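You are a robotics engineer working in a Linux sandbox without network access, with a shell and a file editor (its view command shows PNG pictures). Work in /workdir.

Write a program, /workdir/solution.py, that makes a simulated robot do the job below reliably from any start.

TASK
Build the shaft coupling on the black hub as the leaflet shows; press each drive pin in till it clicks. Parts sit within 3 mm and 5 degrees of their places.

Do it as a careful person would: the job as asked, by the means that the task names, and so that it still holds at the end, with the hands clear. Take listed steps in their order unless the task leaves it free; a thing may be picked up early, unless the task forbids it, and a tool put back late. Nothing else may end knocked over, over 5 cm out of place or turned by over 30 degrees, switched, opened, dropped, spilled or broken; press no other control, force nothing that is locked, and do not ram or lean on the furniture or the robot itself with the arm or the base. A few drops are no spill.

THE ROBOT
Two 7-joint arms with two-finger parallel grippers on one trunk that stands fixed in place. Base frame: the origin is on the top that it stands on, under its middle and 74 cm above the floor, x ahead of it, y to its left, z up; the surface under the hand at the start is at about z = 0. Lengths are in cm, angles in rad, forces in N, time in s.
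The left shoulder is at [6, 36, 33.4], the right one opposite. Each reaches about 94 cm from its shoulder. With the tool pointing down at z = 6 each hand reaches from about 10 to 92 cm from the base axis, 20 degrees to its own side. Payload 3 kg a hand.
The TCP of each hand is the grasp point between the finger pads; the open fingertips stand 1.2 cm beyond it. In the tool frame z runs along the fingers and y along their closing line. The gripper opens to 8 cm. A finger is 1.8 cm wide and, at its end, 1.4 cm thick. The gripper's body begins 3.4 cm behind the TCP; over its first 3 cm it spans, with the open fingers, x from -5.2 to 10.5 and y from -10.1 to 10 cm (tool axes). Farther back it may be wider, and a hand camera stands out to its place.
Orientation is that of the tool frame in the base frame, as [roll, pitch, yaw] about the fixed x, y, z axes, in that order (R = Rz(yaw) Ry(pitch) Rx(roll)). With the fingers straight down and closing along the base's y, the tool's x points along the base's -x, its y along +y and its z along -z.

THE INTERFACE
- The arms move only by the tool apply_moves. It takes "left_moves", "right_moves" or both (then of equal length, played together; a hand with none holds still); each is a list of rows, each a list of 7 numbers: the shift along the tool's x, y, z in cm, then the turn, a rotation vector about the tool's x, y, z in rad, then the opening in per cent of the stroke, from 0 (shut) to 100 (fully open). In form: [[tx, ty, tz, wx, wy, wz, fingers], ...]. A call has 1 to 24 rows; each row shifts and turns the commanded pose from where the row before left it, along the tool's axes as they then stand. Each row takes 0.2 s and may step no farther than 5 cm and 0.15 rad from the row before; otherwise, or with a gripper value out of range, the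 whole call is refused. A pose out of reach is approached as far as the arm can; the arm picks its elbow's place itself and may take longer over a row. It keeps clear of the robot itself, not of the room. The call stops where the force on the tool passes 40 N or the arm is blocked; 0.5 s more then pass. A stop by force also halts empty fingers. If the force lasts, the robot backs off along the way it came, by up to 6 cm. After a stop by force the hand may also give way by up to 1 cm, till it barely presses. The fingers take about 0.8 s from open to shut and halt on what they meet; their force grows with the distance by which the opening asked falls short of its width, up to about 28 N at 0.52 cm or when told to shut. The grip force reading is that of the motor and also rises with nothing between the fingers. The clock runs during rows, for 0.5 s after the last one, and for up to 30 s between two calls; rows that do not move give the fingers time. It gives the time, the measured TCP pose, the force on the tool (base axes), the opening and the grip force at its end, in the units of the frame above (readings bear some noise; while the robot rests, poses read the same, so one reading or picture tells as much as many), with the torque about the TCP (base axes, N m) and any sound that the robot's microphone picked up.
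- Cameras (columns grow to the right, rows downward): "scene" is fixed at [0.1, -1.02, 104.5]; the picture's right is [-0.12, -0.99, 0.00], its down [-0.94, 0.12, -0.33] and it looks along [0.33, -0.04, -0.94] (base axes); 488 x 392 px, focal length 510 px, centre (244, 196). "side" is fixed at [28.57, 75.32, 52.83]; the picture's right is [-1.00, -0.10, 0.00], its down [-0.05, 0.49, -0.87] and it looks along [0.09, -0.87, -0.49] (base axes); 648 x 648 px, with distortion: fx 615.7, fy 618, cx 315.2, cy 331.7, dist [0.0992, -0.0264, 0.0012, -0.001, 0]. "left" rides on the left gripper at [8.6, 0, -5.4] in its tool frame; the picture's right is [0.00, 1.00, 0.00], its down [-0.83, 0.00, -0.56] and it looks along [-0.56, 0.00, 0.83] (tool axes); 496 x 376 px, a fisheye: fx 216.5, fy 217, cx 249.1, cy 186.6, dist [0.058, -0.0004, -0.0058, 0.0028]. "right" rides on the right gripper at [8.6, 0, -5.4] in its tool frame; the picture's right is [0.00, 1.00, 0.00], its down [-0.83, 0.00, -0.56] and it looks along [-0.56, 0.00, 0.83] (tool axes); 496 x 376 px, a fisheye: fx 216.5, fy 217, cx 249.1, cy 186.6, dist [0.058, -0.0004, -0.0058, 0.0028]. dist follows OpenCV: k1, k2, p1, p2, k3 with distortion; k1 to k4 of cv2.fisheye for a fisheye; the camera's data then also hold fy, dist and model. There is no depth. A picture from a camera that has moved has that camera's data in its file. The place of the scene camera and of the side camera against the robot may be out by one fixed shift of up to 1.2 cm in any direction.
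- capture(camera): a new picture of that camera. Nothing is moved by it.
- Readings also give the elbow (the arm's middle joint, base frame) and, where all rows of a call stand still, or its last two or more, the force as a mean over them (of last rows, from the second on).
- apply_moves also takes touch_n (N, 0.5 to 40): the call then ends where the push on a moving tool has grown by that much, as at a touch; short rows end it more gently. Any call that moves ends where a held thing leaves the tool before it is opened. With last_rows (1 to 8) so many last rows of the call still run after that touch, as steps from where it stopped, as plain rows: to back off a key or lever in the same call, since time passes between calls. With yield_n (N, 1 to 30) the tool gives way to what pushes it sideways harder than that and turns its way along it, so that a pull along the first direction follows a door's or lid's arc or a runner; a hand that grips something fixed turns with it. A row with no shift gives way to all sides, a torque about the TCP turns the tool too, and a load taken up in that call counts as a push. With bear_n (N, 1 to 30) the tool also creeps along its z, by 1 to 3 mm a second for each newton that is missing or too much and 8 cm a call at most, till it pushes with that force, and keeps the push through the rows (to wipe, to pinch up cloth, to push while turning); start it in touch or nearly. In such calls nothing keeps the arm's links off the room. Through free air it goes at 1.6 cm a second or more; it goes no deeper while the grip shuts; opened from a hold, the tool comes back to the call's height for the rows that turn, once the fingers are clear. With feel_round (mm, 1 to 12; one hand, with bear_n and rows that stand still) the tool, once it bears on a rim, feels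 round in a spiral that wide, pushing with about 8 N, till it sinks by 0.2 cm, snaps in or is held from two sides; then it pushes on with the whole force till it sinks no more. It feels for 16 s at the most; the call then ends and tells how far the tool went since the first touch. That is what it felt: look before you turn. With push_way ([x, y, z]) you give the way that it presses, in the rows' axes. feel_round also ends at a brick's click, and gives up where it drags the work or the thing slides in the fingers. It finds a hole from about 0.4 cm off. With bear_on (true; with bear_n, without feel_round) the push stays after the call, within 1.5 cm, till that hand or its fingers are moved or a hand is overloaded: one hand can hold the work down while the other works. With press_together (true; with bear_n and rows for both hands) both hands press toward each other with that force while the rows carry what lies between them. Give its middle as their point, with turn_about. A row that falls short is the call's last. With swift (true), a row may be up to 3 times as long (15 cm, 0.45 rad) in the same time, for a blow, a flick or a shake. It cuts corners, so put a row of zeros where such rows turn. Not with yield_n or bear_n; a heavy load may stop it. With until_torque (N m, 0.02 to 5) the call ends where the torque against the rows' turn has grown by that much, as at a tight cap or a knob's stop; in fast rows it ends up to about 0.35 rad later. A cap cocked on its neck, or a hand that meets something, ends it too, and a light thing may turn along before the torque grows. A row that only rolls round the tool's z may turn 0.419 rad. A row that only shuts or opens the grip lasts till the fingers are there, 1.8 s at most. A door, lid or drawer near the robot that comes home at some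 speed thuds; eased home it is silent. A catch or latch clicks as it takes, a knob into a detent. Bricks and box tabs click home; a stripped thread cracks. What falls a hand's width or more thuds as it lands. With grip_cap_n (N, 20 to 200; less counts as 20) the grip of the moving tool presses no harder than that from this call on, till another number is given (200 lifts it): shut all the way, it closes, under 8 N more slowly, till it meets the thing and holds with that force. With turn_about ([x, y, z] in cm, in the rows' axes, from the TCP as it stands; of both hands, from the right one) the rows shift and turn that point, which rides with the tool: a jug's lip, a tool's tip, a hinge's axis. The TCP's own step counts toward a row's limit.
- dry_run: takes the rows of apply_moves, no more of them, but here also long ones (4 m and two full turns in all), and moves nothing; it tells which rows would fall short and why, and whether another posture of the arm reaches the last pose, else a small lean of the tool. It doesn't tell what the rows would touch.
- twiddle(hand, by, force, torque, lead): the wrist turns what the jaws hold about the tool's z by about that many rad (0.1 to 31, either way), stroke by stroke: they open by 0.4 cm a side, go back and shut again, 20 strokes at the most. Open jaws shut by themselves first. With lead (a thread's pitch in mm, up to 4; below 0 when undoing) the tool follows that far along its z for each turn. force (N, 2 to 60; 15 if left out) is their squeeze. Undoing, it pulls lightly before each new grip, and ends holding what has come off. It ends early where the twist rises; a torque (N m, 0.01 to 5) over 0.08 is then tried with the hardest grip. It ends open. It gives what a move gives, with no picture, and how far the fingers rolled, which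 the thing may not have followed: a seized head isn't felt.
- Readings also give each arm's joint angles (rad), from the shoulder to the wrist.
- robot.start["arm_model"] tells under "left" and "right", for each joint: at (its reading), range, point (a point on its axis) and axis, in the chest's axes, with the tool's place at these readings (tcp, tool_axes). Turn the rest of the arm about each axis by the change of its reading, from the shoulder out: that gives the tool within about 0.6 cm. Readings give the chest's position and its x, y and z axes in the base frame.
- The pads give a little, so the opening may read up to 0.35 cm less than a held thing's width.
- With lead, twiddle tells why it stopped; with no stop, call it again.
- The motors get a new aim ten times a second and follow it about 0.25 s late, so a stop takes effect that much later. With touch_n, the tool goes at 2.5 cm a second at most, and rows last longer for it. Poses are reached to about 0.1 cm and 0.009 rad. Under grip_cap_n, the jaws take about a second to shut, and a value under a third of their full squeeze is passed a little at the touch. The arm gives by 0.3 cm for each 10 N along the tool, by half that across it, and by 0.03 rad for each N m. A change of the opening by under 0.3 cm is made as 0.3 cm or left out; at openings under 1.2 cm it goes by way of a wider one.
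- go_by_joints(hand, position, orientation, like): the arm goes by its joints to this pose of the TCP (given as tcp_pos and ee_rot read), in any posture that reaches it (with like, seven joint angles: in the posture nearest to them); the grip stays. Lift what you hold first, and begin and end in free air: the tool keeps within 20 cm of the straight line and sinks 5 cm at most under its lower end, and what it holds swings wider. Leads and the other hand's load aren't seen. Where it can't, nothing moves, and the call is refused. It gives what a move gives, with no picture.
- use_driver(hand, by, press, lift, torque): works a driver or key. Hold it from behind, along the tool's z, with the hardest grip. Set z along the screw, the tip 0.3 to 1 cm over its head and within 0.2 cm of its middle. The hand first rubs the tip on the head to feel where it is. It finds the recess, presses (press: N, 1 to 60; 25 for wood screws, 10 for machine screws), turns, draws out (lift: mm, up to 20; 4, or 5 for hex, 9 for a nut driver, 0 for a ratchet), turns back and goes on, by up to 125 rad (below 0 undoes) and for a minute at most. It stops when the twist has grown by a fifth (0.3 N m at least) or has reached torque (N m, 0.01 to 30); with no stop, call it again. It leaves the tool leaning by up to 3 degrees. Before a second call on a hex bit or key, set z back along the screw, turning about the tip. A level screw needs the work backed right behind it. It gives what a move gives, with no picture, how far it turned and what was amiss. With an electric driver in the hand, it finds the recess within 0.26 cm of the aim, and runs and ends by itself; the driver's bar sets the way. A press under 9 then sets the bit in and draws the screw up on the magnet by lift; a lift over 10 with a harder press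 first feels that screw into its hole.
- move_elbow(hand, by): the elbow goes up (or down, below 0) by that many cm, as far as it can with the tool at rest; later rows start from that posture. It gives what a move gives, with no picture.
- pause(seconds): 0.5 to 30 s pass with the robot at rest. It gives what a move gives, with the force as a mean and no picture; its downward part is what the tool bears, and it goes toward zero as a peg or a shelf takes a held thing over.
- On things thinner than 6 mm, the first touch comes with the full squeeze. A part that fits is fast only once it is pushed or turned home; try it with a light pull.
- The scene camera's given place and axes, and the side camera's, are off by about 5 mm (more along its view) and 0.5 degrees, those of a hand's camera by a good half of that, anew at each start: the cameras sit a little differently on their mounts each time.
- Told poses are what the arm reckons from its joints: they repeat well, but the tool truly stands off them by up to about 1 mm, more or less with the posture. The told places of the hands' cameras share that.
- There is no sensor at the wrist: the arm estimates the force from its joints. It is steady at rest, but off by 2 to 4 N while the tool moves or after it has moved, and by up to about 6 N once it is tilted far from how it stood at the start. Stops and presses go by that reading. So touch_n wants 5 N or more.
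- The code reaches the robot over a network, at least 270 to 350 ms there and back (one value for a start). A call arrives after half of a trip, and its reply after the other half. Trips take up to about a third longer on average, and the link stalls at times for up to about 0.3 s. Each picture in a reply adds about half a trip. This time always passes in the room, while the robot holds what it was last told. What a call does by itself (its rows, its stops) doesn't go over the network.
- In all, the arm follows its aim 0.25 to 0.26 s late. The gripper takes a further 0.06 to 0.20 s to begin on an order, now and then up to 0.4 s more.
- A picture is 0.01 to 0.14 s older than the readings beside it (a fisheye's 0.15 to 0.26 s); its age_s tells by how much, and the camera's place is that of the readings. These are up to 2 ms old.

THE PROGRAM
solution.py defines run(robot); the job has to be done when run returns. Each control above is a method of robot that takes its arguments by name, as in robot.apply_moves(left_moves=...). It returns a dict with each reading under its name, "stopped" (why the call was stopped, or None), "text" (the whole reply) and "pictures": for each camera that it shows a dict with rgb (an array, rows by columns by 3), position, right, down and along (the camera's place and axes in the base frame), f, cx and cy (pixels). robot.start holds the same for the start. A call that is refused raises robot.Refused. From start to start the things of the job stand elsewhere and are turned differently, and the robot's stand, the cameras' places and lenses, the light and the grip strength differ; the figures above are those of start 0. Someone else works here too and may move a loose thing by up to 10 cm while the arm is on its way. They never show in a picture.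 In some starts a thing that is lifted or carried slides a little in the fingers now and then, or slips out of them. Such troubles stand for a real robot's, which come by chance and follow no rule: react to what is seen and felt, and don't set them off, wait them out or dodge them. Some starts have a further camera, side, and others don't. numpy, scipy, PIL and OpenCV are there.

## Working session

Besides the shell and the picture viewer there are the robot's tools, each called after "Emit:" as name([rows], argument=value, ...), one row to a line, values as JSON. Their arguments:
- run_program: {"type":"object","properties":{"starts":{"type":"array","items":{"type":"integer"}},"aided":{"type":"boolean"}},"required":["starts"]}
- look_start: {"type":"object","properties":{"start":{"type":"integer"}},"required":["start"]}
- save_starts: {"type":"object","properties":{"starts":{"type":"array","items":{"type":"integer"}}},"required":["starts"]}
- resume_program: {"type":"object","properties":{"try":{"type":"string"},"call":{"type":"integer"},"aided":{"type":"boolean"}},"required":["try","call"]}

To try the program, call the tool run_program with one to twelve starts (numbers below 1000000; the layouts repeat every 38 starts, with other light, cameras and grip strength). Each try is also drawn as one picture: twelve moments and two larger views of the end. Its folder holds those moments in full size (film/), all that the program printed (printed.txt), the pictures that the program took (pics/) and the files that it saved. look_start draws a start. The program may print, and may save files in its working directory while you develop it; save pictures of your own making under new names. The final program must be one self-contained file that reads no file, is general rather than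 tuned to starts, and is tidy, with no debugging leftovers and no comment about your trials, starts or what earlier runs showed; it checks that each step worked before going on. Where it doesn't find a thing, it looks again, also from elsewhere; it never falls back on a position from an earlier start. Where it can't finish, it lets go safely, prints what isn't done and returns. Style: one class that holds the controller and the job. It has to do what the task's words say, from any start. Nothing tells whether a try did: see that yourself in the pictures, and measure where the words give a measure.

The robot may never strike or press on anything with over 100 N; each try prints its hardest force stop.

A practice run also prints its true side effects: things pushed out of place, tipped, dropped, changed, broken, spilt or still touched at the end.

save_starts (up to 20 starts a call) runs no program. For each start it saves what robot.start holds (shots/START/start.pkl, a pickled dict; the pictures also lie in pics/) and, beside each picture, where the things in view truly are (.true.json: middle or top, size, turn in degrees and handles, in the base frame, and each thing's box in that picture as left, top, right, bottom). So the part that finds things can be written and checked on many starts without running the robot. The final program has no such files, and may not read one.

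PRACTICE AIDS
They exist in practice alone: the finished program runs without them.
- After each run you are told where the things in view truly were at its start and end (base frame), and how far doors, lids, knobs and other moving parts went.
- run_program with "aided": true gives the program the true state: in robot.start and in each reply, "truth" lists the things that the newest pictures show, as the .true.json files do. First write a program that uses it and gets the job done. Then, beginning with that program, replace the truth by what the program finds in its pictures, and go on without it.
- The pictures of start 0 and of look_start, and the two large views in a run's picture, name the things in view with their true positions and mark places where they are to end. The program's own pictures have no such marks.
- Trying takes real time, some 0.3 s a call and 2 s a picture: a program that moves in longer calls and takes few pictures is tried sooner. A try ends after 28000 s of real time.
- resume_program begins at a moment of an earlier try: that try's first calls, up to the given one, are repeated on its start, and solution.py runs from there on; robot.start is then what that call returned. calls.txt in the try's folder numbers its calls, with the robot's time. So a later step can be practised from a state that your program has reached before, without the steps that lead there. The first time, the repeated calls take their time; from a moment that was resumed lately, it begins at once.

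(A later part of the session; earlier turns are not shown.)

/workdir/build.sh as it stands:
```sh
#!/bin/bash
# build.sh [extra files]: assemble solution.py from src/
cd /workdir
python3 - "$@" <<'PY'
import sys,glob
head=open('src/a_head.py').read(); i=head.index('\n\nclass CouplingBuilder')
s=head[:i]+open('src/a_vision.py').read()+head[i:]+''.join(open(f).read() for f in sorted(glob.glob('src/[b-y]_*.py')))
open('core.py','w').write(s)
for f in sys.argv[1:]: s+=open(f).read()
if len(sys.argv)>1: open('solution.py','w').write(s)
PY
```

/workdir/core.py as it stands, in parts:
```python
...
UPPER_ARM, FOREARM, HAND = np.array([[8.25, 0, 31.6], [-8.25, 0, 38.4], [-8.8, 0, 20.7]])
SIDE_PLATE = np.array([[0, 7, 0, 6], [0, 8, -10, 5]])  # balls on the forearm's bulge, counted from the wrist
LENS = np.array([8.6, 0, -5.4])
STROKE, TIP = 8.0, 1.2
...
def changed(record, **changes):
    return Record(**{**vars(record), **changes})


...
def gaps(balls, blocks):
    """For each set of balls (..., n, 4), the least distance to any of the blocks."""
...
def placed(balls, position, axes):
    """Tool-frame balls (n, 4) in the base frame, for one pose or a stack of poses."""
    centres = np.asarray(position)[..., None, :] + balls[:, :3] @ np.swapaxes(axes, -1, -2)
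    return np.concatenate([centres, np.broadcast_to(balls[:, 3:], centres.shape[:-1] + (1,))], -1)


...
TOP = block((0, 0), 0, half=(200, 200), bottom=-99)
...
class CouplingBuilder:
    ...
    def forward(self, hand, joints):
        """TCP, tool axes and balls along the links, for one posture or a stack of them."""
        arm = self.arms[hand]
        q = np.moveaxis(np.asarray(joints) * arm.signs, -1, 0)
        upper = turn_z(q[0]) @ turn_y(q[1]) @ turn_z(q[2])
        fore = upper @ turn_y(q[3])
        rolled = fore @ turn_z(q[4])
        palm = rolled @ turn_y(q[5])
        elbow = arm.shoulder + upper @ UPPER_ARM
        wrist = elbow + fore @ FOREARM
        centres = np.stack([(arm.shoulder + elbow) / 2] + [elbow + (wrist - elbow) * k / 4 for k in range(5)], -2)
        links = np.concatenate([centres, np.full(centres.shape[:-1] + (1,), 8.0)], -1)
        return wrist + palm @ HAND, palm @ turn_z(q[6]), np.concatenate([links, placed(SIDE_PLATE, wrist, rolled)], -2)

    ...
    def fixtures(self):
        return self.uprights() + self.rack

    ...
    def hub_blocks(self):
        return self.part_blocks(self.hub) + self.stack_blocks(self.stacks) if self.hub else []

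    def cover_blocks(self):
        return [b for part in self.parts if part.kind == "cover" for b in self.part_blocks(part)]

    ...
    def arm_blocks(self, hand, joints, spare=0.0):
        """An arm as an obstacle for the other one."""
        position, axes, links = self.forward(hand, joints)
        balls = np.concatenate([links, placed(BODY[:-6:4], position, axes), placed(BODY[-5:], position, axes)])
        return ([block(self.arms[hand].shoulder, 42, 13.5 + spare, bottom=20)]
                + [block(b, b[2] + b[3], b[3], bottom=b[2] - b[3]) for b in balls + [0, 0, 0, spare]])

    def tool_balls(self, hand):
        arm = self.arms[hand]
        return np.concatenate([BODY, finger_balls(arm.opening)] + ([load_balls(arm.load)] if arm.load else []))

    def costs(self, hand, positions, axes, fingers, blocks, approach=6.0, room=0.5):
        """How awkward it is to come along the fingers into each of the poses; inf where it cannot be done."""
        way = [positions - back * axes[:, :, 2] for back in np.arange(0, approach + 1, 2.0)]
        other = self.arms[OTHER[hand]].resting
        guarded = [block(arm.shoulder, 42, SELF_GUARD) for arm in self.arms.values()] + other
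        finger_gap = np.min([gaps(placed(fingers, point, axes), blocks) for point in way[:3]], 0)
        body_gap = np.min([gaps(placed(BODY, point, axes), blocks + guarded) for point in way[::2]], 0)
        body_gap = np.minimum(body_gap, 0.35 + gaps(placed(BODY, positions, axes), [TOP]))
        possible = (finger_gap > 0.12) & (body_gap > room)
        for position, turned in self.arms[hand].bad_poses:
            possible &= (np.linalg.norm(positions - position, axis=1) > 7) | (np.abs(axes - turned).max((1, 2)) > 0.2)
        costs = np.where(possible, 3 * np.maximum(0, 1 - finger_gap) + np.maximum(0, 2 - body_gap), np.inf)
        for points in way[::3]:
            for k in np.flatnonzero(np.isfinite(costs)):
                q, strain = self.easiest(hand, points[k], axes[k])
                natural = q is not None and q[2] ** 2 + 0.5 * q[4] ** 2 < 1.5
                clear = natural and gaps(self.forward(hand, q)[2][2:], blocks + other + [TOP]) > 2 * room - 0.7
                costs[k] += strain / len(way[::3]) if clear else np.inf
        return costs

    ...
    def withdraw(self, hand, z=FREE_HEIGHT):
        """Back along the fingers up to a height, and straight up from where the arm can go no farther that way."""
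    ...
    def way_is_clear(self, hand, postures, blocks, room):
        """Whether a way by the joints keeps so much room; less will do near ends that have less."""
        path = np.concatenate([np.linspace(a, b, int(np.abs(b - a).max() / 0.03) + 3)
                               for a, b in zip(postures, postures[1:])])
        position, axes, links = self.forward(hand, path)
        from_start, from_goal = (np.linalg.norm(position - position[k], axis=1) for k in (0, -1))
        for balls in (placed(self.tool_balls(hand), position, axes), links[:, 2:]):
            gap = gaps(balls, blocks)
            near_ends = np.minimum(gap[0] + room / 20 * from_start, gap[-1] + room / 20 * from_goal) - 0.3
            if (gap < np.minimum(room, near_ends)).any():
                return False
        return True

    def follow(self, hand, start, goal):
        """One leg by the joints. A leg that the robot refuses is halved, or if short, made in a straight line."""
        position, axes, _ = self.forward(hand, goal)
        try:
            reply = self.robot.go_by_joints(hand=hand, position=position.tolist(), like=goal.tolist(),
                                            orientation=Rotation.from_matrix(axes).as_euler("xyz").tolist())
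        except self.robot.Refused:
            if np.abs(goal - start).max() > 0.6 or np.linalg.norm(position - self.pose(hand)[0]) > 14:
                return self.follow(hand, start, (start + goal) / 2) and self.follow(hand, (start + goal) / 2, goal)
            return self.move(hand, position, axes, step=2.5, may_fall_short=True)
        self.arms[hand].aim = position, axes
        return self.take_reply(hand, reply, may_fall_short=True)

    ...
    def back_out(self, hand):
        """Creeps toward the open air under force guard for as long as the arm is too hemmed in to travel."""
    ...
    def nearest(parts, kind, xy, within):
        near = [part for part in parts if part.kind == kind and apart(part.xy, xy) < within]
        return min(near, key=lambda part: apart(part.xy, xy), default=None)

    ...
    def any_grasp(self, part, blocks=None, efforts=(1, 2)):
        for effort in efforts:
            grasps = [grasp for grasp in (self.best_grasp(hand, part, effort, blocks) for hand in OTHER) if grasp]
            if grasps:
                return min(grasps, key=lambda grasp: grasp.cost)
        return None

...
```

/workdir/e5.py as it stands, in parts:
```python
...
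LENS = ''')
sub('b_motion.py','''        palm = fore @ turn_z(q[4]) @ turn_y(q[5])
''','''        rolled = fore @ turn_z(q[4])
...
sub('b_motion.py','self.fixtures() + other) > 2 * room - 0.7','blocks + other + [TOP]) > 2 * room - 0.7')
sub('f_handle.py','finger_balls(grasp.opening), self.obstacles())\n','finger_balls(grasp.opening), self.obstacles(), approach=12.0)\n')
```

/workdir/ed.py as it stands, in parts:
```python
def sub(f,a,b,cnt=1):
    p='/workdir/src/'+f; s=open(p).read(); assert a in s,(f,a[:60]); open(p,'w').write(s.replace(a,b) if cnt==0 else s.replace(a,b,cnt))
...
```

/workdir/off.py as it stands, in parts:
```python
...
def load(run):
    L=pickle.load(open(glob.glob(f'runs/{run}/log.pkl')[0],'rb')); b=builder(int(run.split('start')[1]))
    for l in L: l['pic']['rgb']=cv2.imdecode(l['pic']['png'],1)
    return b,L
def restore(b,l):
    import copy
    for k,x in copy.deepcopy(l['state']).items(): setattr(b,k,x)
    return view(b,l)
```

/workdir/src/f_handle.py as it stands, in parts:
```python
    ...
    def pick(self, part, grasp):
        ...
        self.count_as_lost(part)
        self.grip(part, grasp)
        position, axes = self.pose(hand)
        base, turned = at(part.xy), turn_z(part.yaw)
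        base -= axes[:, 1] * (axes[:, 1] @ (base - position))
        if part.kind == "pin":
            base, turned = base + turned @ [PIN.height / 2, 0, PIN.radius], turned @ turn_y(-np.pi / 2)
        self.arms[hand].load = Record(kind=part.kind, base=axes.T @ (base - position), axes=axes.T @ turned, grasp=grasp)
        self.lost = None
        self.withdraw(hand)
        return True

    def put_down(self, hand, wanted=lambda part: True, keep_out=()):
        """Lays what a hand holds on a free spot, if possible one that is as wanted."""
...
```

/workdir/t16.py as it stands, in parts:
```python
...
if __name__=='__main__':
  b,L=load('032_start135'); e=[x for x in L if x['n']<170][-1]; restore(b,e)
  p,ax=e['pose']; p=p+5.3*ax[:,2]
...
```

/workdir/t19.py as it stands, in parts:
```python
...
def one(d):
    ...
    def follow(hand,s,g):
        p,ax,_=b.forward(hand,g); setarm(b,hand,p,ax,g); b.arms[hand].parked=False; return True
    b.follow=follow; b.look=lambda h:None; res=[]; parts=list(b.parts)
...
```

```bash
cd /workdir && cat > e6.py <<'EOF'
from ed import *
sub('b_motion.py','''"""TCP, tool axes and balls along the links, for one posture or a stack of them."""''','''"""TCP, tool axes, balls along the links and those on the forearm's bulge, for one posture or a stack of them."""''')
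sub('b_motion.py','np.concatenate([links, placed(SIDE_PLATE, wrist, rolled)], -2)','links, placed(BULGE, wrist, rolled)')
sub('a_head.py','''SIDE_PLATE = np.array([[0, 7, 0, 6], [0, 8, -10, 5]])  # balls on the forearm's bulge, counted from the wrist
''','''BULGE = np.array([[0, 7, 0, 6], [0, 8, -10, 5]])  # balls on one side of the forearm, counted from the wrist
''')
sub('b_motion.py','''        position, axes, links = self.forward(hand, joints)
''','''        position, axes, links, _ = self.forward(hand, joints)
''')
sub('b_motion.py','''    def tool_balls(self''','''    def forearm_gaps(self, hand, joints, blocks):
        """How far a forearm keeps from the blocks, and with its bulge from what the robot does not know of."""
        links, bulge = self.forward(hand, joints)[2:]
        work = [self.leaflet, TOP] + self.hub_blocks() + self.cover_blocks()
        return np.minimum(gaps(links[..., 2:, :], blocks + work), gaps(bulge, work))

    def tool_balls(self''')
sub('b_motion.py','gaps(self.forward(hand, q)[2][2:], blocks + other + [TOP]) > 2 * room - 0.7','self.forearm_gaps(hand, q, self.fixtures() + other) > 2 * room - 0.7')
sub('b_motion.py','''        position, axes, links = self.forward(hand, path)
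''','''        position, axes = self.forward(hand, path)[:2]
''')
sub('b_motion.py','''        for balls in (placed(self.tool_balls(hand), position, axes), links[:, 2:]):
            gap = gaps(balls, blocks)
''','''        for gap in (gaps(placed(self.tool_balls(hand), position, axes), blocks), self.forearm_gaps(hand, path, blocks)):
''')
sub('b_motion.py','position, axes, _ = self.forward(hand, goal)','position, axes = self.forward(hand, goal)[:2]')
EOF
python3 e6.py && ./build.sh && grep -n "forward(" core.py; sed -i 's/p,ax,_=b.forward(hand,g)/p,ax=b.forward(hand,g)[:2]/' t5.py t19.py; timeout 500 python3 t19.py new.pkl; python3 -c "
import pickle
for a,b in zip(*(pickle.load(open(f,'rb')) for f in('old.pkl','new.pkl'))):
    if a[3]!=b[3] or 'nograsp' in a[3]: print(a,b[3])"
cat > t21.py <<'EOF'
from off import *
b,L=load('032_start135'); e=[x for x in L if x['n']<170][-1]; restore(b,e)
pin=b.nearest(b.parts,'pin',(55,7.5),2); print(b.any_grasp(pin))
for x in (55.4,55.7,55.9,56.0):
    print(x,b.any_grasp(changed(pin,xy=np.array([x,7.5]),yaw=-1.5)))
print(np.round(b.leaflet,3))
EOF
python3 t21.py
```

```text
380:    def forward(self, hand, joints):
474:        position, axes, links, _ = self.forward(hand, joints)
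481:        links, bulge = self.forward(hand, joints)[2:]
577:        position, axes = self.forward(hand, path)[:2]
587:        position, axes = self.forward(hand, goal)[:2]
34 Counter({'Dok': 278, 'Aok': 139, 'nograsp': 2}) 108.50173854827881
('024_start100', 'pin', (51.0, 16.0), 'nograsp') nograsp
('024_start104', 'collar', (17.0, 34.0), 'nograsp') nograsp
namespace(hand='right', turn=-1.5707963267948966, tilt=-0.25, width=4.5, opening=6.0, room=0.5, offset=array([ 0.   , -0.55 ,  1.555]), cost=np.float64(8.1764488798207))
55.4 namespace(hand='right', turn=-1.5707963267948966, tilt=-0.25, width=4.5, opening=6.0, room=0.5, offset=array([ 0.   , -0.55 ,  1.555]), cost=np.float64(7.759093768544028))
55.7 namespace(hand='left', turn=1.5707963267948966, tilt=0.8, width=4.5, opening=5.2, room=0.5, offset=array([-0.   , -0.55 ,  1.652]), cost=np.float64(12.319773627437975))
55.9 None
56.0 None
[76.304  1.871 -0.013 20.    21.625  0.    -9.    27.     0.5  ]
```

```bash
cd /workdir && cat > e7.py <<'EOF'
from ed import *
sub('f_handle.py','''        self.lost = None
        self.withdraw(hand)
        return True
''','''        self.lost = None
        self.withdraw(hand)
        self.back_out(hand)
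        return True
''')
EOF
python3 e7.py && ./build.sh proxy.py exp.py && python3 -c "import solution" && rm -rf src_v8 && cp -r src src_v8
```

```text
(no output)
```

Emit:
run_program(starts=[147,148,149,150,151,152,154,155,156,157,158,173])

```text
start 147: the program ran to its end; ended at 1356 s after 649 calls; force stops 0; side effects: none; picture: runs/033_start147/film.png
truly, at the start (base frame, cm): driving hub middle [32.9, -0.4, 2.7], turned -179.0 degrees; brass collar middle [45.3, 27.0, 0.4], turned -11.0 degrees; rubber buffer middle [27.8, -31.1, 1.0], turned 69.0 degrees; brass collar middle [36.6, 40.4, 0.4], turned 70.0 degrees; rubber buffer middle [35.2, 10.1, 1.0], turned 33.0 degrees; brass collar middle [51.6, 14.4, 0.4], turned -86.0 degrees; rubber buffer middle [47.5, -3.3, 1.0], turned 56.0 degrees; brass collar middle [47.0, 17.6, 0.4], turned -26.0 degrees; rubber buffer middle [41.2, 17.6, 1.0], turned 50.0 degrees; brass collar middle [28.9, 37.5, 0.4], turned 25.0 degrees; rubber buffer middle [27.5, -13.6, 1.0], turned -49.0 degrees; brass collar middle [43.7, -8.7, 0.4], turned -65.0 degrees; rubber buffer middle [19.1, -25.2, 1.0], turned 42.0 degrees; nylon spacer middle [17.7, 17.0, 0.5], turned 137.0 degrees; driven hub middle [44.3, -21.6, 2.3], turned -81.0 degrees; drive pin middle [51.9, 30.0, 0.7], turned 113.0 degrees
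truly, at the end (base frame, cm): driving hub middle [32.6, -0.4, 2.7], turned 179.0 degrees; brass collar middle [28.0, -0.3, 4.2], turned 137.0 degrees; rubber buffer middle [30.2, -4.4, 5.6], turned -127.0 degrees; brass collar middle [34.9, -4.5, 4.2], turned -169.0 degrees; rubber buffer middle [37.3, -0.5, 5.6], turned 165.0 degrees; brass collar middle [30.4, 3.7, 4.2], turned 149.0 degrees; rubber buffer middle [30.3, 3.7, 5.6], turned 26.0 degrees; brass collar middle [35.1, 3.6, 4.2], turned -133.0 degrees; rubber buffer middle [28.0, -0.4, 5.6], turned 104.0 degrees; brass collar middle [30.3, -4.5, 4.2], turned 73.0 degrees; rubber buffer middle [35.1, 3.6, 5.6], turned -166.0 degrees; brass collar middle [37.4, -0.5, 4.2], turned 130.0 degrees; rubber buffer middle [35.0, -4.5, 5.6], turned 12.0 degrees; nylon spacer middle [32.7, -0.4, 4.3], turned 28.0 degrees; driven hub middle [32.7, -0.5, 7.0], turned -61.0 degrees; drive pin middle [30.2, -4.4, 4.6], turned -130.0 degrees
Trouble: the right hand has not got hold of the spacer
Trouble: the collar slipped out of the right hand
The coupling is built.

start 148: the program ran to its end; ended at 1374 s after 654 calls; force stops 0; side effects: none; picture: runs/033_start148/film.png
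truly, at the start (base frame, cm): driving hub middle [25.0, 10.3, 2.7], turned -115.0 degrees; brass collar middle [59.7, 37.2, 0.4], turned 4.0 degrees; rubber buffer middle [17.0, -12.8, 1.0], turned -109.0 degrees; brass collar middle [45.6, 52.4, 0.4], turned -147.0 degrees; rubber buffer middle [39.0, 7.5, 1.0], turned 41.0 degrees; brass collar middle [17.9, 24.1, 0.4], turned -152.0 degrees; rubber buffer middle [15.1, -6.3, 1.0], turned -3.0 degrees; brass collar middle [22.5, 34.3, 0.4], turned -38.0 degrees; rubber buffer middle [41.0, 23.3, 1.0], turned 75.0 degrees; brass collar middle [22.9, 23.8, 0.4], turned 119.0 degrees; rubber buffer middle [47.8, 21.4, 1.0], turned -34.0 degrees; brass collar middle [38.1, 46.4, 0.4], turned -64.0 degrees; rubber buffer middle [39.4, -0.4, 1.0], turned -163.0 degrees; nylon spacer middle [51.0, 29.3, 0.5], turned -54.0 degrees; driven hub middle [45.9, -13.1, 2.3], turned 88.0 degrees; drive pin middle [24.2, 41.3, 0.7], turned 165.0 degrees
truly, at the end (base frame, cm): driving hub middle [25.1, 10.3, 2.7], turned -115.0 degrees; brass collar middle [27.8, 6.5, 4.2], turned -96.0 degrees; rubber buffer middle [27.7, 6.6, 5.6], turned 125.0 degrees; brass collar middle [23.1, 6.1, 4.2], turned 51.0 degrees; rubber buffer middle [29.8, 10.8, 5.6], turned -159.0 degrees; brass collar middle [22.4, 14.2, 4.2], turned 172.0 degrees; rubber buffer middle [23.1, 6.1, 5.6], turned 91.0 degrees; brass collar middle [20.4, 9.9, 4.2], turned 52.0 degrees; rubber buffer middle [22.4, 14.2, 5.6], turned 111.0 degrees; brass collar middle [27.0, 14.6, 4.2], turned 126.0 degrees; rubber buffer middle [20.4, 9.9, 5.6], turned -38.0 degrees; brass collar middle [29.8, 10.8, 4.2], turned -42.0 degrees; rubber buffer middle [27.1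, 14.6, 5.6], turned 158.0 degrees; nylon spacer middle [25.0, 10.3, 4.3], turned -48.0 degrees; driven hub middle [25.1, 10.4, 7.0], turned -175.0 degrees; drive pin middle [27.8, 6.5, 4.6], turned -31.0 degrees
The coupling is built.

start 149: the program ran to its end; ended at 1457 s after 703 calls; force stops 1, the hardest at 41 N; side effects: none; picture: runs/033_start149/film.png
truly, at the start (base frame, cm): driving hub middle [22.9, 0.2, 2.7], turned 161.0 degrees; brass collar middle [43.3, 25.7, 0.4], turned -63.0 degrees; rubber buffer middle [41.1, -8.9, 1.0], turned -31.0 degrees; brass collar middle [38.9, 16.3, 0.4], turned -16.0 degrees; rubber buffer middle [38.4, -36.1, 1.0], turned 64.0 degrees; brass collar middle [17.6, -13.9, 0.4], turned 42.0 degrees; rubber buffer middle [6.8, -19.0, 1.0], turned 122.0 degrees; brass collar middle [47.6, 15.6, 0.4], turned 103.0 degrees; rubber buffer middle [40.4, -1.2, 1.0], turned 31.0 degrees; brass collar middle [11.3, 25.2, 0.4], turned 125.0 degrees; rubber buffer middle [24.3, -24.8, 1.0], turned 10.0 degrees; brass collar middle [12.1, 20.0, 0.4], turned 175.0 degrees; rubber buffer middle [19.6, -29.7, 1.0], turned -151.0 degrees; nylon spacer middle [46.5, -0.3, 0.5], turned -91.0 degrees; driven hub middle [37.5, -20.3, 2.3], turned -87.0 degrees; drive pin middle [16.6, 13.9, 0.7], turned -101.0 degrees
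truly, at the end (base frame, cm): driving hub middle [23.0, 0.1, 2.7], turned 159.0 degrees; brass collar middle [18.6, 1.9, 4.2], turned 113.0 degrees; rubber buffer middle [26.6, 3.1, 5.6], turned -65.0 degrees; brass collar middle [26.6, 3.1, 4.2], turned 8.0 degrees; rubber buffer middle [22.3, 4.8, 5.6], turned 46.0 degrees; rubber buffer middle [19.3, -2.8, 5.6], turned -97.0 degrees; brass collar middle [22.3, 4.8, 4.2], turned -129.0 degrees; rubber buffer middle [27.3, -1.5, 5.6], turned -169.0 degrees; brass collar middle [23.7, -4.5, 4.2], turned 75.0 degrees; rubber buffer middle [18.6, 1.9, 5.6], turned -167.0 degrees; brass collar middle [19.3, -2.8, 4.2], turned 112.0 degrees; rubber buffer middle [23.6, -4.4, 5.6], turned 158.0 degrees; nylon spacer middle [23.0, 0.1, 4.3], turned -97.0 degrees; driven hub middle [22.9, 0.1, 7.0], turned 158.0 degrees; drive pin middle [27.3, -1.5, 4.6], turned -36.0 degrees; drive pin middle [18.6, 1.9, 4.6], turned 141.0 degrees
Trouble: the pin slipped out of the left hand
Trouble: the pin does not go home
The coupling is built.

start 150: the program ran to its end; ended at 1397 s after 684 calls; force stops 0; side effects: none; picture: runs/033_start150/film.png
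truly, at the start (base frame, cm): driving hub middle [29.8, 9.0, 2.7], turned -90.0 degrees; brass collar middle [48.6, 31.8, 0.4], turned -140.0 degrees; rubber buffer middle [25.8, -11.9, 1.0], turned 54.0 degrees; brass collar middle [20.3, 25.8, 0.4], turned -28.0 degrees; rubber buffer middle [40.9, 2.4, 1.0], turned 43.0 degrees; brass collar middle [17.5, 42.3, 0.4], turned -25.0 degrees; rubber buffer middle [22.1, -0.9, 1.0], turned -180.0 degrees; brass collar middle [63.9, 42.7, 0.4], turned 158.0 degrees; rubber buffer middle [11.4, -17.1, 1.0], turned -73.0 degrees; brass collar middle [40.3, 44.3, 0.4], turned 118.0 degrees; rubber buffer middle [46.4, -0.4, 1.0], turned 169.0 degrees; brass collar middle [14.8, 23.3, 0.4], turned -165.0 degrees; rubber buffer middle [12.9, -1.1, 1.0], turned -76.0 degrees; nylon spacer middle [50.0, 21.0, 0.5], turned -80.0 degrees; driven hub middle [44.4, -18.3, 2.3], turned -173.0 degrees; drive pin middle [41.6, 13.7, 0.7], turned -76.0 degrees
truly, at the end (base frame, cm): driving hub middle [29.5, 9.0, 2.7], turned -92.0 degrees; brass collar middle [33.5, 6.5, 4.2], turned 172.0 degrees; rubber buffer middle [25.5, 11.6, 5.6], turned -40.0 degrees; brass collar middle [25.6, 11.5, 4.2], turned 118.0 degrees; rubber buffer middle [33.6, 11.3, 5.6], turned -17.0 degrees; brass collar middle [29.4, 4.4, 4.2], turned -50.0 degrees; rubber buffer middle [33.5, 6.6, 5.6], turned 118.0 degrees; brass collar middle [29.7, 13.8, 4.2], turned 7.0 degrees; rubber buffer middle [29.4, 4.4, 5.6], turned -123.0 degrees; brass collar middle [33.7, 11.3, 4.2], turned 85.0 degrees; rubber buffer middle [29.7, 13.7, 5.6], turned -57.0 degrees; brass collar middle [25.4, 6.9, 4.2], turned -91.0 degrees; rubber buffer middle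 [25.4, 6.8, 5.6], turned -32.0 degrees; nylon spacer middle [29.5, 9.0, 4.3], turned -94.0 degrees; driven hub middle [29.5, 9.0, 7.0], turned 148.0 degrees; drive pin middle [25.4, 6.8, 4.6], turned -161.0 degrees
The coupling is built.

start 151: the program ran to its end; ended at 1217 s after 585 calls; force stops 0; side effects: none; picture: runs/033_start151/film.png
truly, at the start (base frame, cm): driving hub middle [25.3, 1.9, 2.7], turned -175.0 degrees; brass collar middle [17.1, 22.3, 0.4], turned -57.0 degrees; rubber buffer middle [19.8, -29.1, 1.0], turned 22.0 degrees; brass collar middle [18.9, 17.1, 0.4], turned -58.0 degrees; rubber buffer middle [15.3, -13.3, 1.0], turned 75.0 degrees; brass collar middle [52.0, 36.4, 0.4], turned -51.0 degrees; rubber buffer middle [50.7, -11.5, 1.0], turned 80.0 degrees; brass collar middle [50.5, 22.5, 0.4], turned -34.0 degrees; rubber buffer middle [24.6, -22.2, 1.0], turned -120.0 degrees; brass collar middle [43.2, 27.4, 0.4], turned 139.0 degrees; rubber buffer middle [27.2, 18.4, 1.0], turned -95.0 degrees; brass collar middle [49.8, 31.4, 0.4], turned 47.0 degrees; rubber buffer middle [40.0, -6.2, 1.0], turned -88.0 degrees; nylon spacer middle [36.9, -12.5, 0.5], turned -137.0 degrees; driven hub middle [37.7, -29.4, 2.3], turned 108.0 degrees; drive pin middle [40.3, 4.0, 0.7], turned -28.0 degrees
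truly, at the end (base frame, cm): driving hub middle [25.3, 1.9, 2.7], turned -176.0 degrees; brass collar middle [28.0, -2.0, 4.2], turned -67.0 degrees; rubber buffer middle [28.0, -2.0, 5.6], turned 29.0 degrees; brass collar middle [30.0, 2.3, 4.2], turned 65.0 degrees; rubber buffer middle [22.7, 5.8, 5.6], turned 62.0 degrees; brass collar middle [23.3, -2.3, 4.2], turned -62.0 degrees; rubber buffer middle [23.3, -2.4, 5.6], turned -7.0 degrees; brass collar middle [22.7, 5.8, 4.2], turned 107.0 degrees; rubber buffer middle [20.6, 1.6, 5.6], turned -116.0 degrees; brass collar middle [27.3, 6.1, 4.2], turned 38.0 degrees; rubber buffer middle [30.0, 2.3, 5.6], turned -117.0 degrees; brass collar middle [20.6, 1.5, 4.2], turned -158.0 degrees; rubber buffer middle [27.3, 6.1, 5.6], turned 170.0 degrees; nylon spacer middle [25.4, 1.9, 4.3], turned -87.0 degrees; driven hub middle [25.3, 1.8, 7.0], turned -176.0 degrees; drive pin middle [27.3, 6.1, 4.6], turned 67.0 degrees
The coupling is built.

start 152: the program ran to its end; ended at 1449 s after 672 calls; force stops 0; side effects: none; picture: runs/033_start152/film.png
truly, at the start (base frame, cm): driving hub middle [27.9, -8.6, 2.7], turned 179.0 degrees; brass collar middle [58.8, 23.9, 0.4], turned -175.0 degrees; rubber buffer middle [33.0, -21.9, 1.0], turned 19.0 degrees; brass collar middle [18.8, 7.5, 0.4], turned -17.0 degrees; rubber buffer middle [49.8, -15.9, 1.0], turned -127.0 degrees; brass collar middle [44.7, -28.5, 0.4], turned 44.0 degrees; rubber buffer middle [28.2, -20.0, 1.0], turned -169.0 degrees; brass collar middle [44.2, 10.4, 0.4], turned -134.0 degrees; rubber buffer middle [13.5, -20.5, 1.0], turned -105.0 degrees; brass collar middle [42.5, 28.2, 0.4],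 turned 177.0 degrees; rubber buffer middle [23.1, -28.8, 1.0], turned 177.0 degrees; brass collar middle [17.1, 16.1, 0.4], turned 65.0 degrees; rubber buffer middle [37.7, -18.9, 1.0], turned 92.0 degrees; nylon spacer middle [51.7, -5.0, 0.5], turned 2.0 degrees; driven hub middle [38.9, -42.6, 2.3], turned -101.0 degrees; drive pin middle [41.8, -2.5, 0.7], turned -170.0 degrees
truly, at the end (base frame, cm): driving hub middle [27.9, -8.6, 2.7], turned 179.0 degrees; brass collar middle [30.2, -12.7, 4.2], turned 155.0 degrees; rubber buffer middle [25.6, -4.5, 5.6], turned 47.0 degrees; brass collar middle [30.3, -4.5, 4.2], turned -165.0 degrees; rubber buffer middle [23.2, -8.5, 5.6], turned 77.0 degrees; brass collar middle [25.6, -4.4, 4.2], turned 133.0 degrees; rubber buffer middle [32.6, -8.6, 5.6], turned 75.0 degrees; brass collar middle [32.6, -8.6, 4.2], turned -120.0 degrees; rubber buffer middle [25.5, -12.6, 5.6], turned -114.0 degrees; brass collar middle [25.5, -12.6, 4.2], turned -170.0 degrees; rubber buffer middle [30.2, -12.7, 5.6], turned 10.0 degrees; brass collar middle [23.3, -8.5, 4.2], turned 65.0 degrees; rubber buffer middle [30.3, -4.5, 5.6], turned -164.0 degrees; nylon spacer middle [28.0, -8.6, 4.3], turned -45.0 degrees; driven hub middle [27.9, -8.5, 7.0], turned -121.0 degrees; drive pin middle [30.4, -4.6, 4.6], turned 2.0 degrees
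Trouble: the pin slipped out of the left hand
Trouble: the pin slipped out of the right hand
Trouble: the pin slipped out of the left hand
Trouble: the collar slipped out of the right hand
The coupling is built.

start 154: the program ran to its end; ended at 1398 s after 654 calls; force stops 0; side effects: none; picture: runs/033_start154/film.png
truly, at the start (base frame, cm): driving hub middle [31.6, -9.2, 2.7], turned 89.0 degrees; brass collar middle [32.6, 33.2, 0.4], turned 124.0 degrees; rubber buffer middle [27.7, 11.4, 1.0], turned 174.0 degrees; brass collar middle [31.2, 24.9, 0.4], turned -43.0 degrees; rubber buffer middle [10.9, -18.2, 1.0], turned 119.0 degrees; brass collar middle [39.4, -21.1, 0.4], turned 21.0 degrees; rubber buffer middle [33.0, -19.6, 1.0], turned 37.0 degrees; brass collar middle [19.1, 17.2, 0.4], turned -107.0 degrees; rubber buffer middle [21.2, -10.5, 1.0], turned -68.0 degrees; brass collar middle [12.6, -4.0, 0.4], turned 156.0 degrees; rubber buffer middle [24.2, -36.7, 1.0], turned -115.0 degrees; brass collar middle [55.2, 16.3, 0.4], turned -153.0 degrees; rubber buffer middle [53.8, 2.4, 1.0], turned -180.0 degrees; nylon spacer middle [45.2, -3.7, 0.5], turned -19.0 degrees; driven hub middle [42.2, -36.5, 2.3], turned -78.0 degrees; drive pin middle [41.8, 2.5, 0.7], turned -155.0 degrees
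truly, at the end (base frame, cm): driving hub middle [31.7, -9.2, 2.7], turned 90.0 degrees; brass collar middle [35.7, -11.6, 4.2], turned -146.0 degrees; rubber buffer middle [27.6, -6.8, 5.6], turned -16.0 degrees; brass collar middle [27.6, -11.5, 4.2], turned 32.0 degrees; rubber buffer middle [31.6, -13.9, 5.6], turned -15.0 degrees; brass collar middle [35.8, -6.9, 4.2], turned -103.0 degrees; rubber buffer middle [35.8, -6.9, 5.6], turned 13.0 degrees; brass collar middle [27.6, -6.8, 4.2], turned 164.0 degrees; rubber buffer middle [31.7, -4.5, 5.6], turned 15.0 degrees; brass collar middle [31.7, -4.5, 4.2], turned -45.0 degrees; rubber buffer middle [35.7, -11.6, 5.6], turned -77.0 degrees; brass collar middle [31.7, -13.9, 4.2], turned -167.0 degrees; rubber buffer middle [27.5, -11.6, 5.6], turned 60.0 degrees; nylon spacer middle [31.7, -9.2, 4.3], turned 71.0 degrees; driven hub middle [31.7, -9.2, 7.0], turned 149.0 degrees; drive pin middle [27.6, -6.8, 4.6], turned 151.0 degrees
Trouble: the pin slipped out of the left hand
Trouble: the buffer slipped out of the left hand
The coupling is built.

start 155: the program ran to its end; ended at 1443 s after 677 calls; force stops 0; side effects: none; picture: runs/033_start155/film.png
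truly, at the start (base frame, cm): driving hub middle [14.8, 1.9, 2.7], turned -167.0 degrees; brass collar middle [26.4, 5.3, 0.4], turned 146.0 degrees; rubber buffer middle [22.9, 14.9, 1.0], turned -174.0 degrees; brass collar middle [22.9, 24.0, 0.4], turned 43.0 degrees; rubber buffer middle [45.4, -21.9, 1.0], turned 10.0 degrees; brass collar middle [48.4, 25.1, 0.4], turned -17.0 degrees; rubber buffer middle [28.8, -3.1, 1.0], turned 85.0 degrees; brass collar middle [53.1, 10.6, 0.4], turned -104.0 degrees; rubber buffer middle [49.2, -14.7, 1.0], turned 71.0 degrees; brass collar middle [30.1, 34.3, 0.4], turned -14.0 degrees; rubber buffer middle [36.7, -10.4, 1.0], turned -147.0 degrees; brass collar middle [28.1, 14.7, 0.4], turned -76.0 degrees; rubber buffer middle [25.3, -20.3, 1.0], turned -97.0 degrees; nylon spacer middle [45.1, -4.9, 0.5], turned 88.0 degrees; driven hub middle [28.9, -37.2, 2.3], turned 179.0 degrees; drive pin middle [36.2, 38.1, 0.7], turned 143.0 degrees
truly, at the end (base frame, cm): driving hub middle [22.8, 1.8, 2.7], turned -166.0 degrees; brass collar middle [24.1, 6.4, 4.2], turned 130.0 degrees; rubber buffer middle [27.4, 3.0, 5.6], turned -36.0 degrees; brass collar middle [26.1, -1.5, 4.2], turned 102.0 degrees; rubber buffer middle [26.1, -1.5, 5.6], turned -79.0 degrees; brass collar middle [21.5, -2.7, 4.2], turned 43.0 degrees; rubber buffer middle [19.6, 5.3, 5.6], turned -92.0 degrees; brass collar middle [19.5, 5.3, 4.2], turned 30.0 degrees; rubber buffer middle [21.5, -2.6, 5.6], turned -3.0 degrees; brass collar middle [18.2, 0.8, 4.2], turned -75.0 degrees; rubber buffer middle [24.1, 6.4, 5.6], turned -133.0 degrees; brass collar middle [27.4, 3.0, 4.2], turned 88.0 degrees; rubber buffer middle [18.3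, 0.8, 5.6], turned -98.0 degrees; nylon spacer middle [22.8, 1.9, 4.3], turned 13.0 degrees; driven hub middle [22.8, 1.9, 7.0], turned -166.0 degrees; drive pin middle [26.1, -1.5, 4.6], turned -68.0 degrees
The coupling is built.

start 156: the program ran to its end; ended at 1223 s after 582 calls; force stops 1, the hardest at 40 N; side effects: none; picture: runs/033_start156/film.png
truly, at the start (base frame, cm): driving hub middle [29.0, 5.4, 2.7], turned 32.0 degrees; brass collar middle [51.3, 30.3, 0.4], turned -121.0 degrees; rubber buffer middle [27.4, -8.4, 1.0], turned -62.0 degrees; brass collar middle [45.1, 24.9, 0.4], turned 136.0 degrees; rubber buffer middle [36.3, -33.1, 1.0], turned -114.0 degrees; brass collar middle [50.5, 7.3, 0.4], turned 8.0 degrees; rubber buffer middle [29.8, -28.5, 1.0], turned 3.0 degrees; brass collar middle [24.9, 23.2, 0.4], turned -69.0 degrees; rubber buffer middle [42.1, 2.8, 1.0], turned 0.0 degrees; brass collar middle [30.4, 35.0, 0.4], turned -28.0 degrees; rubber buffer middle [51.1, -7.1, 1.0], turned -149.0 degrees; brass collar middle [57.9, 27.8, 0.4], turned -135.0 degrees; rubber buffer middle [17.0, -12.2, 1.0], turned 166.0 degrees; nylon spacer middle [42.9, -4.5, 0.5], turned -163.0 degrees; driven hub middle [39.8, -17.3, 2.3], turned -93.0 degrees; drive pin middle [43.5, 39.0, 0.7], turned 7.0 degrees
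truly, at the end (base frame, cm): driving hub middle [29.2, 5.1, 2.7], turned 34.0 degrees; brass collar middle [25.3, 2.5, 4.2], turned -101.0 degrees; rubber buffer middle [33.0, 7.8, 5.6], turned -132.0 degrees; brass collar middle [28.8, 9.8, 4.2], turned 140.0 degrees; rubber buffer middle [29.5, 0.4, 5.6], turned -53.0 degrees; brass collar middle [33.0, 7.8, 4.2], turned 27.0 degrees; rubber buffer middle [25.3, 2.5, 5.6], turned -40.0 degrees; brass collar middle [33.4, 3.1, 4.2], turned 25.0 degrees; rubber buffer middle [33.4, 3.1, 5.6], turned -175.0 degrees; brass collar middle [25.0, 7.2, 4.2], turned -130.0 degrees; rubber buffer middle [24.9, 7.2, 5.6], turned 44.0 degrees; brass collar middle [29.6, 0.4, 4.2], turned 34.0 degrees; rubber buffer middle [28.8, 9.8, 5.6], turned 140.0 degrees; nylon spacer middle [29.2, 5.1, 4.3], turned 81.0 degrees; driven hub middle [29.1, 5.1, 7.0], turned 154.0 degrees; drive pin middle [25.3, 2.5, 4.6], turned -89.0 degrees
The coupling is built.

start 157: the program ran to its end; ended at 1568 s after 708 calls; force stops 1, the hardest at 40 N; side effects: none; picture: runs/033_start157/film.png
truly, at the start (base frame, cm): driving hub middle [27.0, 12.0, 2.7], turned -90.0 degrees; brass collar middle [17.9, 26.4, 0.4], turned -84.0 degrees; rubber buffer middle [20.8, 1.6, 1.0], turned 155.0 degrees; brass collar middle [28.2, 21.4, 0.4], turned -90.0 degrees; rubber buffer middle [37.8, -3.0, 1.0], turned -47.0 degrees; brass collar middle [47.7, 1.1, 0.4], turned -11.0 degrees; rubber buffer middle [14.9, -7.7, 1.0], turned -60.0 degrees; brass collar middle [43.1, 35.6, 0.4], turned -51.0 degrees; rubber buffer middle [38.7, 23.0, 1.0], turned 63.0 degrees; brass collar middle [43.4, 43.7,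 0.4], turned -113.0 degrees; rubber buffer middle [46.7, -4.3, 1.0], turned -84.0 degrees; brass collar middle [44.5, 9.9, 0.4], turned 80.0 degrees; rubber buffer middle [22.4, -22.0, 1.0], turned 179.0 degrees; nylon spacer middle [20.6, 35.6, 0.5], turned -5.0 degrees; driven hub middle [39.7, -20.5, 2.3], turned 121.0 degrees; drive pin middle [45.0, 24.1, 0.7], turned -13.0 degrees
truly, at the end (base frame, cm): driving hub middle [27.2, 11.9, 2.7], turned -87.0 degrees; brass collar middle [31.3, 9.7, 4.2], turned 69.0 degrees; rubber buffer middle [31.1, 14.4, 5.6], turned 130.0 degrees; brass collar middle [31.1, 14.4, 4.2], turned 2.0 degrees; rubber buffer middle [23.0, 14.0, 5.6], turned 140.0 degrees; brass collar middle [23.0, 14.0, 4.2], turned 131.0 degrees; rubber buffer middle [23.2, 9.3, 5.6], turned 48.0 degrees; brass collar middle [23.2, 9.3, 4.2], turned -166.0 degrees; rubber buffer middle [26.9, 16.5, 5.6], turned -41.0 degrees; brass collar middle [27.4, 7.2, 4.2], turned -66.0 degrees; rubber buffer middle [27.3, 7.2, 5.6], turned -132.0 degrees; brass collar middle [26.9, 16.6, 4.2], turned 169.0 degrees; rubber buffer middle [31.4, 9.7, 5.6], turned 123.0 degrees; nylon spacer middle [27.2, 11.8, 4.3], turned -134.0 degrees; driven hub middle [27.1, 11.9, 7.0], turned 93.0 degrees; drive pin middle [31.3, 9.7, 4.6], turned 1.0 degrees
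Trouble: the pin does not go home
The coupling is built.

start 158: the program ran to its end; ended at 1486 s after 681 calls; force stops 0; side effects: none; picture: runs/033_start158/film.png
truly, at the start (base frame, cm): driving hub middle [33.1, 2.4, 2.7], turned -91.0 degrees; brass collar middle [24.6, 23.6, 0.4], turned 71.0 degrees; rubber buffer middle [10.6, -6.2, 1.0], turned -2.0 degrees; brass collar middle [44.1, 19.0, 0.4], turned 40.0 degrees; rubber buffer middle [30.3, -24.1, 1.0], turned 149.0 degrees; brass collar middle [34.2, 36.5, 0.4], turned -174.0 degrees; rubber buffer middle [22.0, -11.1, 1.0], turned -91.0 degrees; brass collar middle [44.4, 29.3, 0.4], turned -103.0 degrees; rubber buffer middle [45.0, -7.2, 1.0], turned 156.0 degrees; brass collar middle [70.1, 27.9, 0.4], turned 5.0 degrees; rubber buffer middle [47.7, -2.2, 1.0], turned 61.0 degrees; brass collar middle [49.9, 27.1, 0.4], turned -2.0 degrees; rubber buffer middle [24.3, -31.0, 1.0], turned -7.0 degrees; nylon spacer middle [46.2, 7.6, 0.5], turned 14.0 degrees; driven hub middle [46.5, -19.7, 2.3], turned -175.0 degrees; drive pin middle [11.4, 13.3, 0.7], turned 116.0 degrees
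truly, at the end (base frame, cm): driving hub middle [33.0, 2.4, 2.7], turned -93.0 degrees; brass collar middle [29.0, 4.9, 4.2], turned -171.0 degrees; rubber buffer middle [32.7, -2.3, 5.6], turned -93.0 degrees; brass collar middle [33.2, 7.1, 4.2], turned -75.0 degrees; rubber buffer middle [28.8, 0.2, 5.6], turned -106.0 degrees; brass collar middle [36.9, -0.2, 4.2], turned 48.0 degrees; rubber buffer middle [29.0, 4.9, 5.6], turned -97.0 degrees; brass collar middle [28.8, 0.3, 4.2], turned -47.0 degrees; rubber buffer middle [33.2, 7.1, 5.6], turned 139.0 degrees; brass collar middle [37.1, 4.5, 4.2], turned 76.0 degrees; rubber buffer middle [37.1, 4.5, 5.6], turned -121.0 degrees; brass collar middle [32.8, -2.3, 4.2], turned -108.0 degrees; rubber buffer middle [36.9, -0.2, 5.6], turned -115.0 degrees; nylon spacer middle [33.0, 2.4, 4.3], turned -93.0 degrees; driven hub middle [33.0, 2.4, 7.0], turned 87.0 degrees; drive pin middle [37.1, 4.5, 4.6], turned 35.0 degrees
Trouble: the pin slipped out of the right hand
The coupling is built.

start 173: the program ran to its end; ended at 1299 s after 645 calls; force stops 1, the hardest at 40 N; side effects: none; picture: runs/033_start173/film.png
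truly, at the start (base frame, cm): driving hub middle [32.0, 2.0, 2.7], turned -90.0 degrees; brass collar middle [22.4, 18.8, 0.4], turned 125.0 degrees; rubber buffer middle [18.2, -7.9, 1.0], turned 141.0 degrees; brass collar middle [18.9, 8.0, 0.4], turned -177.0 degrees; rubber buffer middle [10.6, -22.3, 1.0], turned -91.0 degrees; brass collar middle [50.2, 18.1, 0.4], turned 144.0 degrees; rubber buffer middle [10.3, -8.1, 1.0], turned 93.0 degrees; brass collar middle [49.0, 33.7, 0.4], turned 148.0 degrees; rubber buffer middle [43.7, -27.1, 1.0], turned -66.0 degrees; brass collar middle [43.1, 16.8, 0.4], turned 67.0 degrees; rubber buffer middle [25.9, -15.1, 1.0], turned 9.0 degrees; brass collar middle [49.6, 2.5, 0.4], turned 26.0 degrees; rubber buffer middle [24.9, -31.8, 1.0], turned 104.0 degrees; nylon spacer middle [43.8, 2.3, 0.5], turned -95.0 degrees; driven hub middle [37.2, -14.1, 2.3], turned -81.0 degrees; drive pin middle [49.9, 12.3, 0.7], turned -79.0 degrees
truly, at the end (base frame, cm): driving hub middle [31.8, 1.6, 2.7], turned -90.0 degrees; brass collar middle [27.7, -0.7, 4.2], turned 125.0 degrees; rubber buffer middle [35.9, 4.0, 5.6], turned -102.0 degrees; brass collar middle [35.9, 4.0, 4.2], turned -146.0 degrees; rubber buffer middle [31.8, -3.1, 5.6], turned 45.0 degrees; brass collar middle [31.8, -3.1, 4.2], turned 53.0 degrees; rubber buffer middle [27.8, 4.0, 5.6], turned 123.0 degrees; brass collar middle [35.9, -0.7, 4.2], turned -93.0 degrees; rubber buffer middle [27.8, -0.7, 5.6], turned 167.0 degrees; brass collar middle [27.8, 4.0, 4.2], turned 68.0 degrees; rubber buffer middle [31.9, 6.3, 5.6], turned -79.0 degrees; brass collar middle [31.8, 6.3, 4.2], turned 131.0 degrees; rubber buffer middle [35.9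, -0.7, 5.6], turned -31.0 degrees; nylon spacer middle [31.8, 1.6, 4.3], turned -96.0 degrees; driven hub middle [31.9, 1.6, 7.0], turned 90.0 degrees; drive pin middle [31.8, -3.1, 4.6], turned -66.0 degrees
The coupling is built.
```

```bash
cd /workdir; ls; grep -c "leant on" runs/033_*/out.txt; cat final.sh; cat ends.py | head -40
```

```text
base.py
base2.py
build.sh
cam.py
core.py
core_new.py
core_old.py
e1.py
e2.py
e3.py
e4.py
e5.py
e6.py
e7.py
ed.py
ends.py
ev.sh
exp.py
exp_build.py
exp_drop.py
exp_res.py
final.sh
fix3.npy
k0.py
kin.py
lay.py
layouts.pkl
meas.py
mkres.py
moved.py
new.pkl
off.py
old.pkl
p.py
pics
probe.pkl
proxy.py
racks.py
runs
sh.sh
shots
show.sh
slides.py
solution.py
solution_f1.py
solution_f2.py
src
src_v1
src_v2
src_v3
src_v4
src_v5
src_v6
src_v7
src_v8
st.py
start0
t.py
t10.py
t11.py
t12.py
t13.py
t14.py
t15.py
t16.py
t17.py
t18.py
t19.py
t2.py
t20.py
t21.py
t3.py
t4.py
t5.py
t6.py
t7.py
t8.py
t9.py
tools.py
tr.sh
v
runs/033_start147/out.txt:0
runs/033_start148/out.txt:0
runs/033_start149/out.txt:0
runs/033_start150/out.txt:0
runs/033_start151/out.txt:0
runs/033_start152/out.txt:0
runs/033_start154/out.txt:0
runs/033_start155/out.txt:0
runs/033_start156/out.txt:0
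runs/033_start157/out.txt:0
runs/033_start158/out.txt:0
runs/033_start173/out.txt:0
#!/bin/bash
# final.sh: the tidy solution.py, without the logging calls
cd /workdir; ./build.sh
grep -v 'self.robot.note(' core.py > solution.py
printf '\n\ndef run(robot):\n    CouplingBuilder(robot).build()\n' >> solution.py
python3 -c "import solution"
import cv2,glob,sys,numpy as np
ims=[]
for d in sorted(glob.glob(f'runs/{sys.argv[1]}_start*')):
    im=cv2.imread(sorted(glob.glob(d+'/film/*.png'))[-1]); h,w=im.shape[:2]
    r=(im[...,2].astype(int)>1.6*im[...,1])&(im[...,2]>90); k=cv2.blur(r.astype(np.float32),(w//12,w//12))
    g=cv2.blur((im.min(2)>170).astype(np.float32),(w//16,w//16)); gr=cv2.blur(((im[...,1]>im[...,0]*1.08)&(im[...,1]>im[...,2]*1.08)).astype(np.float32),(w//4,w//4))
    y,x=np.unravel_index((k*(g+.05)*(gr>.45)).argmax(),k.shape); s=w//14
    c=cv2.copyMakeBorder(im,s,s,s,s,0)[y:y+2*s,x:x+2*s]
    t=np.hstack([cv2.resize(im,(int(220*w/h),220),interpolation=cv2.INTER_AREA)[:,:274],cv2.resize(c,(220,220),interpolation=cv2.INTER_CUBIC)])
    t=cv2.resize(t,(494,220)); cv2.putText(t,d.split('start')[1],(2,16),0,.6,(0,255,255),2); ims.append(t)
while len(ims)%3: ims.append(0*ims[0])
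cv2.imwrite('v/a.png',np.vstack([np.hstack(ims[i:i+3]) for i in range(0,len(ims),3)]))
```

```bash
cd /workdir; python3 ends.py 033; ./final.sh; cp solution.py solution_f3.py; wc solution.py; grep -n "note(" solution.py; awk 'length>120' solution.py | wc -l; python3 -m pyflakes solution.py 2>&1 | head
```

```text
 1599 10484 88016 solution.py
765:    def note(self, view):
867:                self.note(views[-1])
882:            self.note(view)
889:            self.note(view)
1124:        self.note(first)
1171:            self.note(self.look_at([hand], at(choice.xy), 18, 0.6 * grasp.tilt, choice.yaw + grasp.turn))
1319:            self.note(view)
1472:        self.note(self.look_at(OTHER, at(part.xy), 18))
28
python3.13: No module named pyflakes
```

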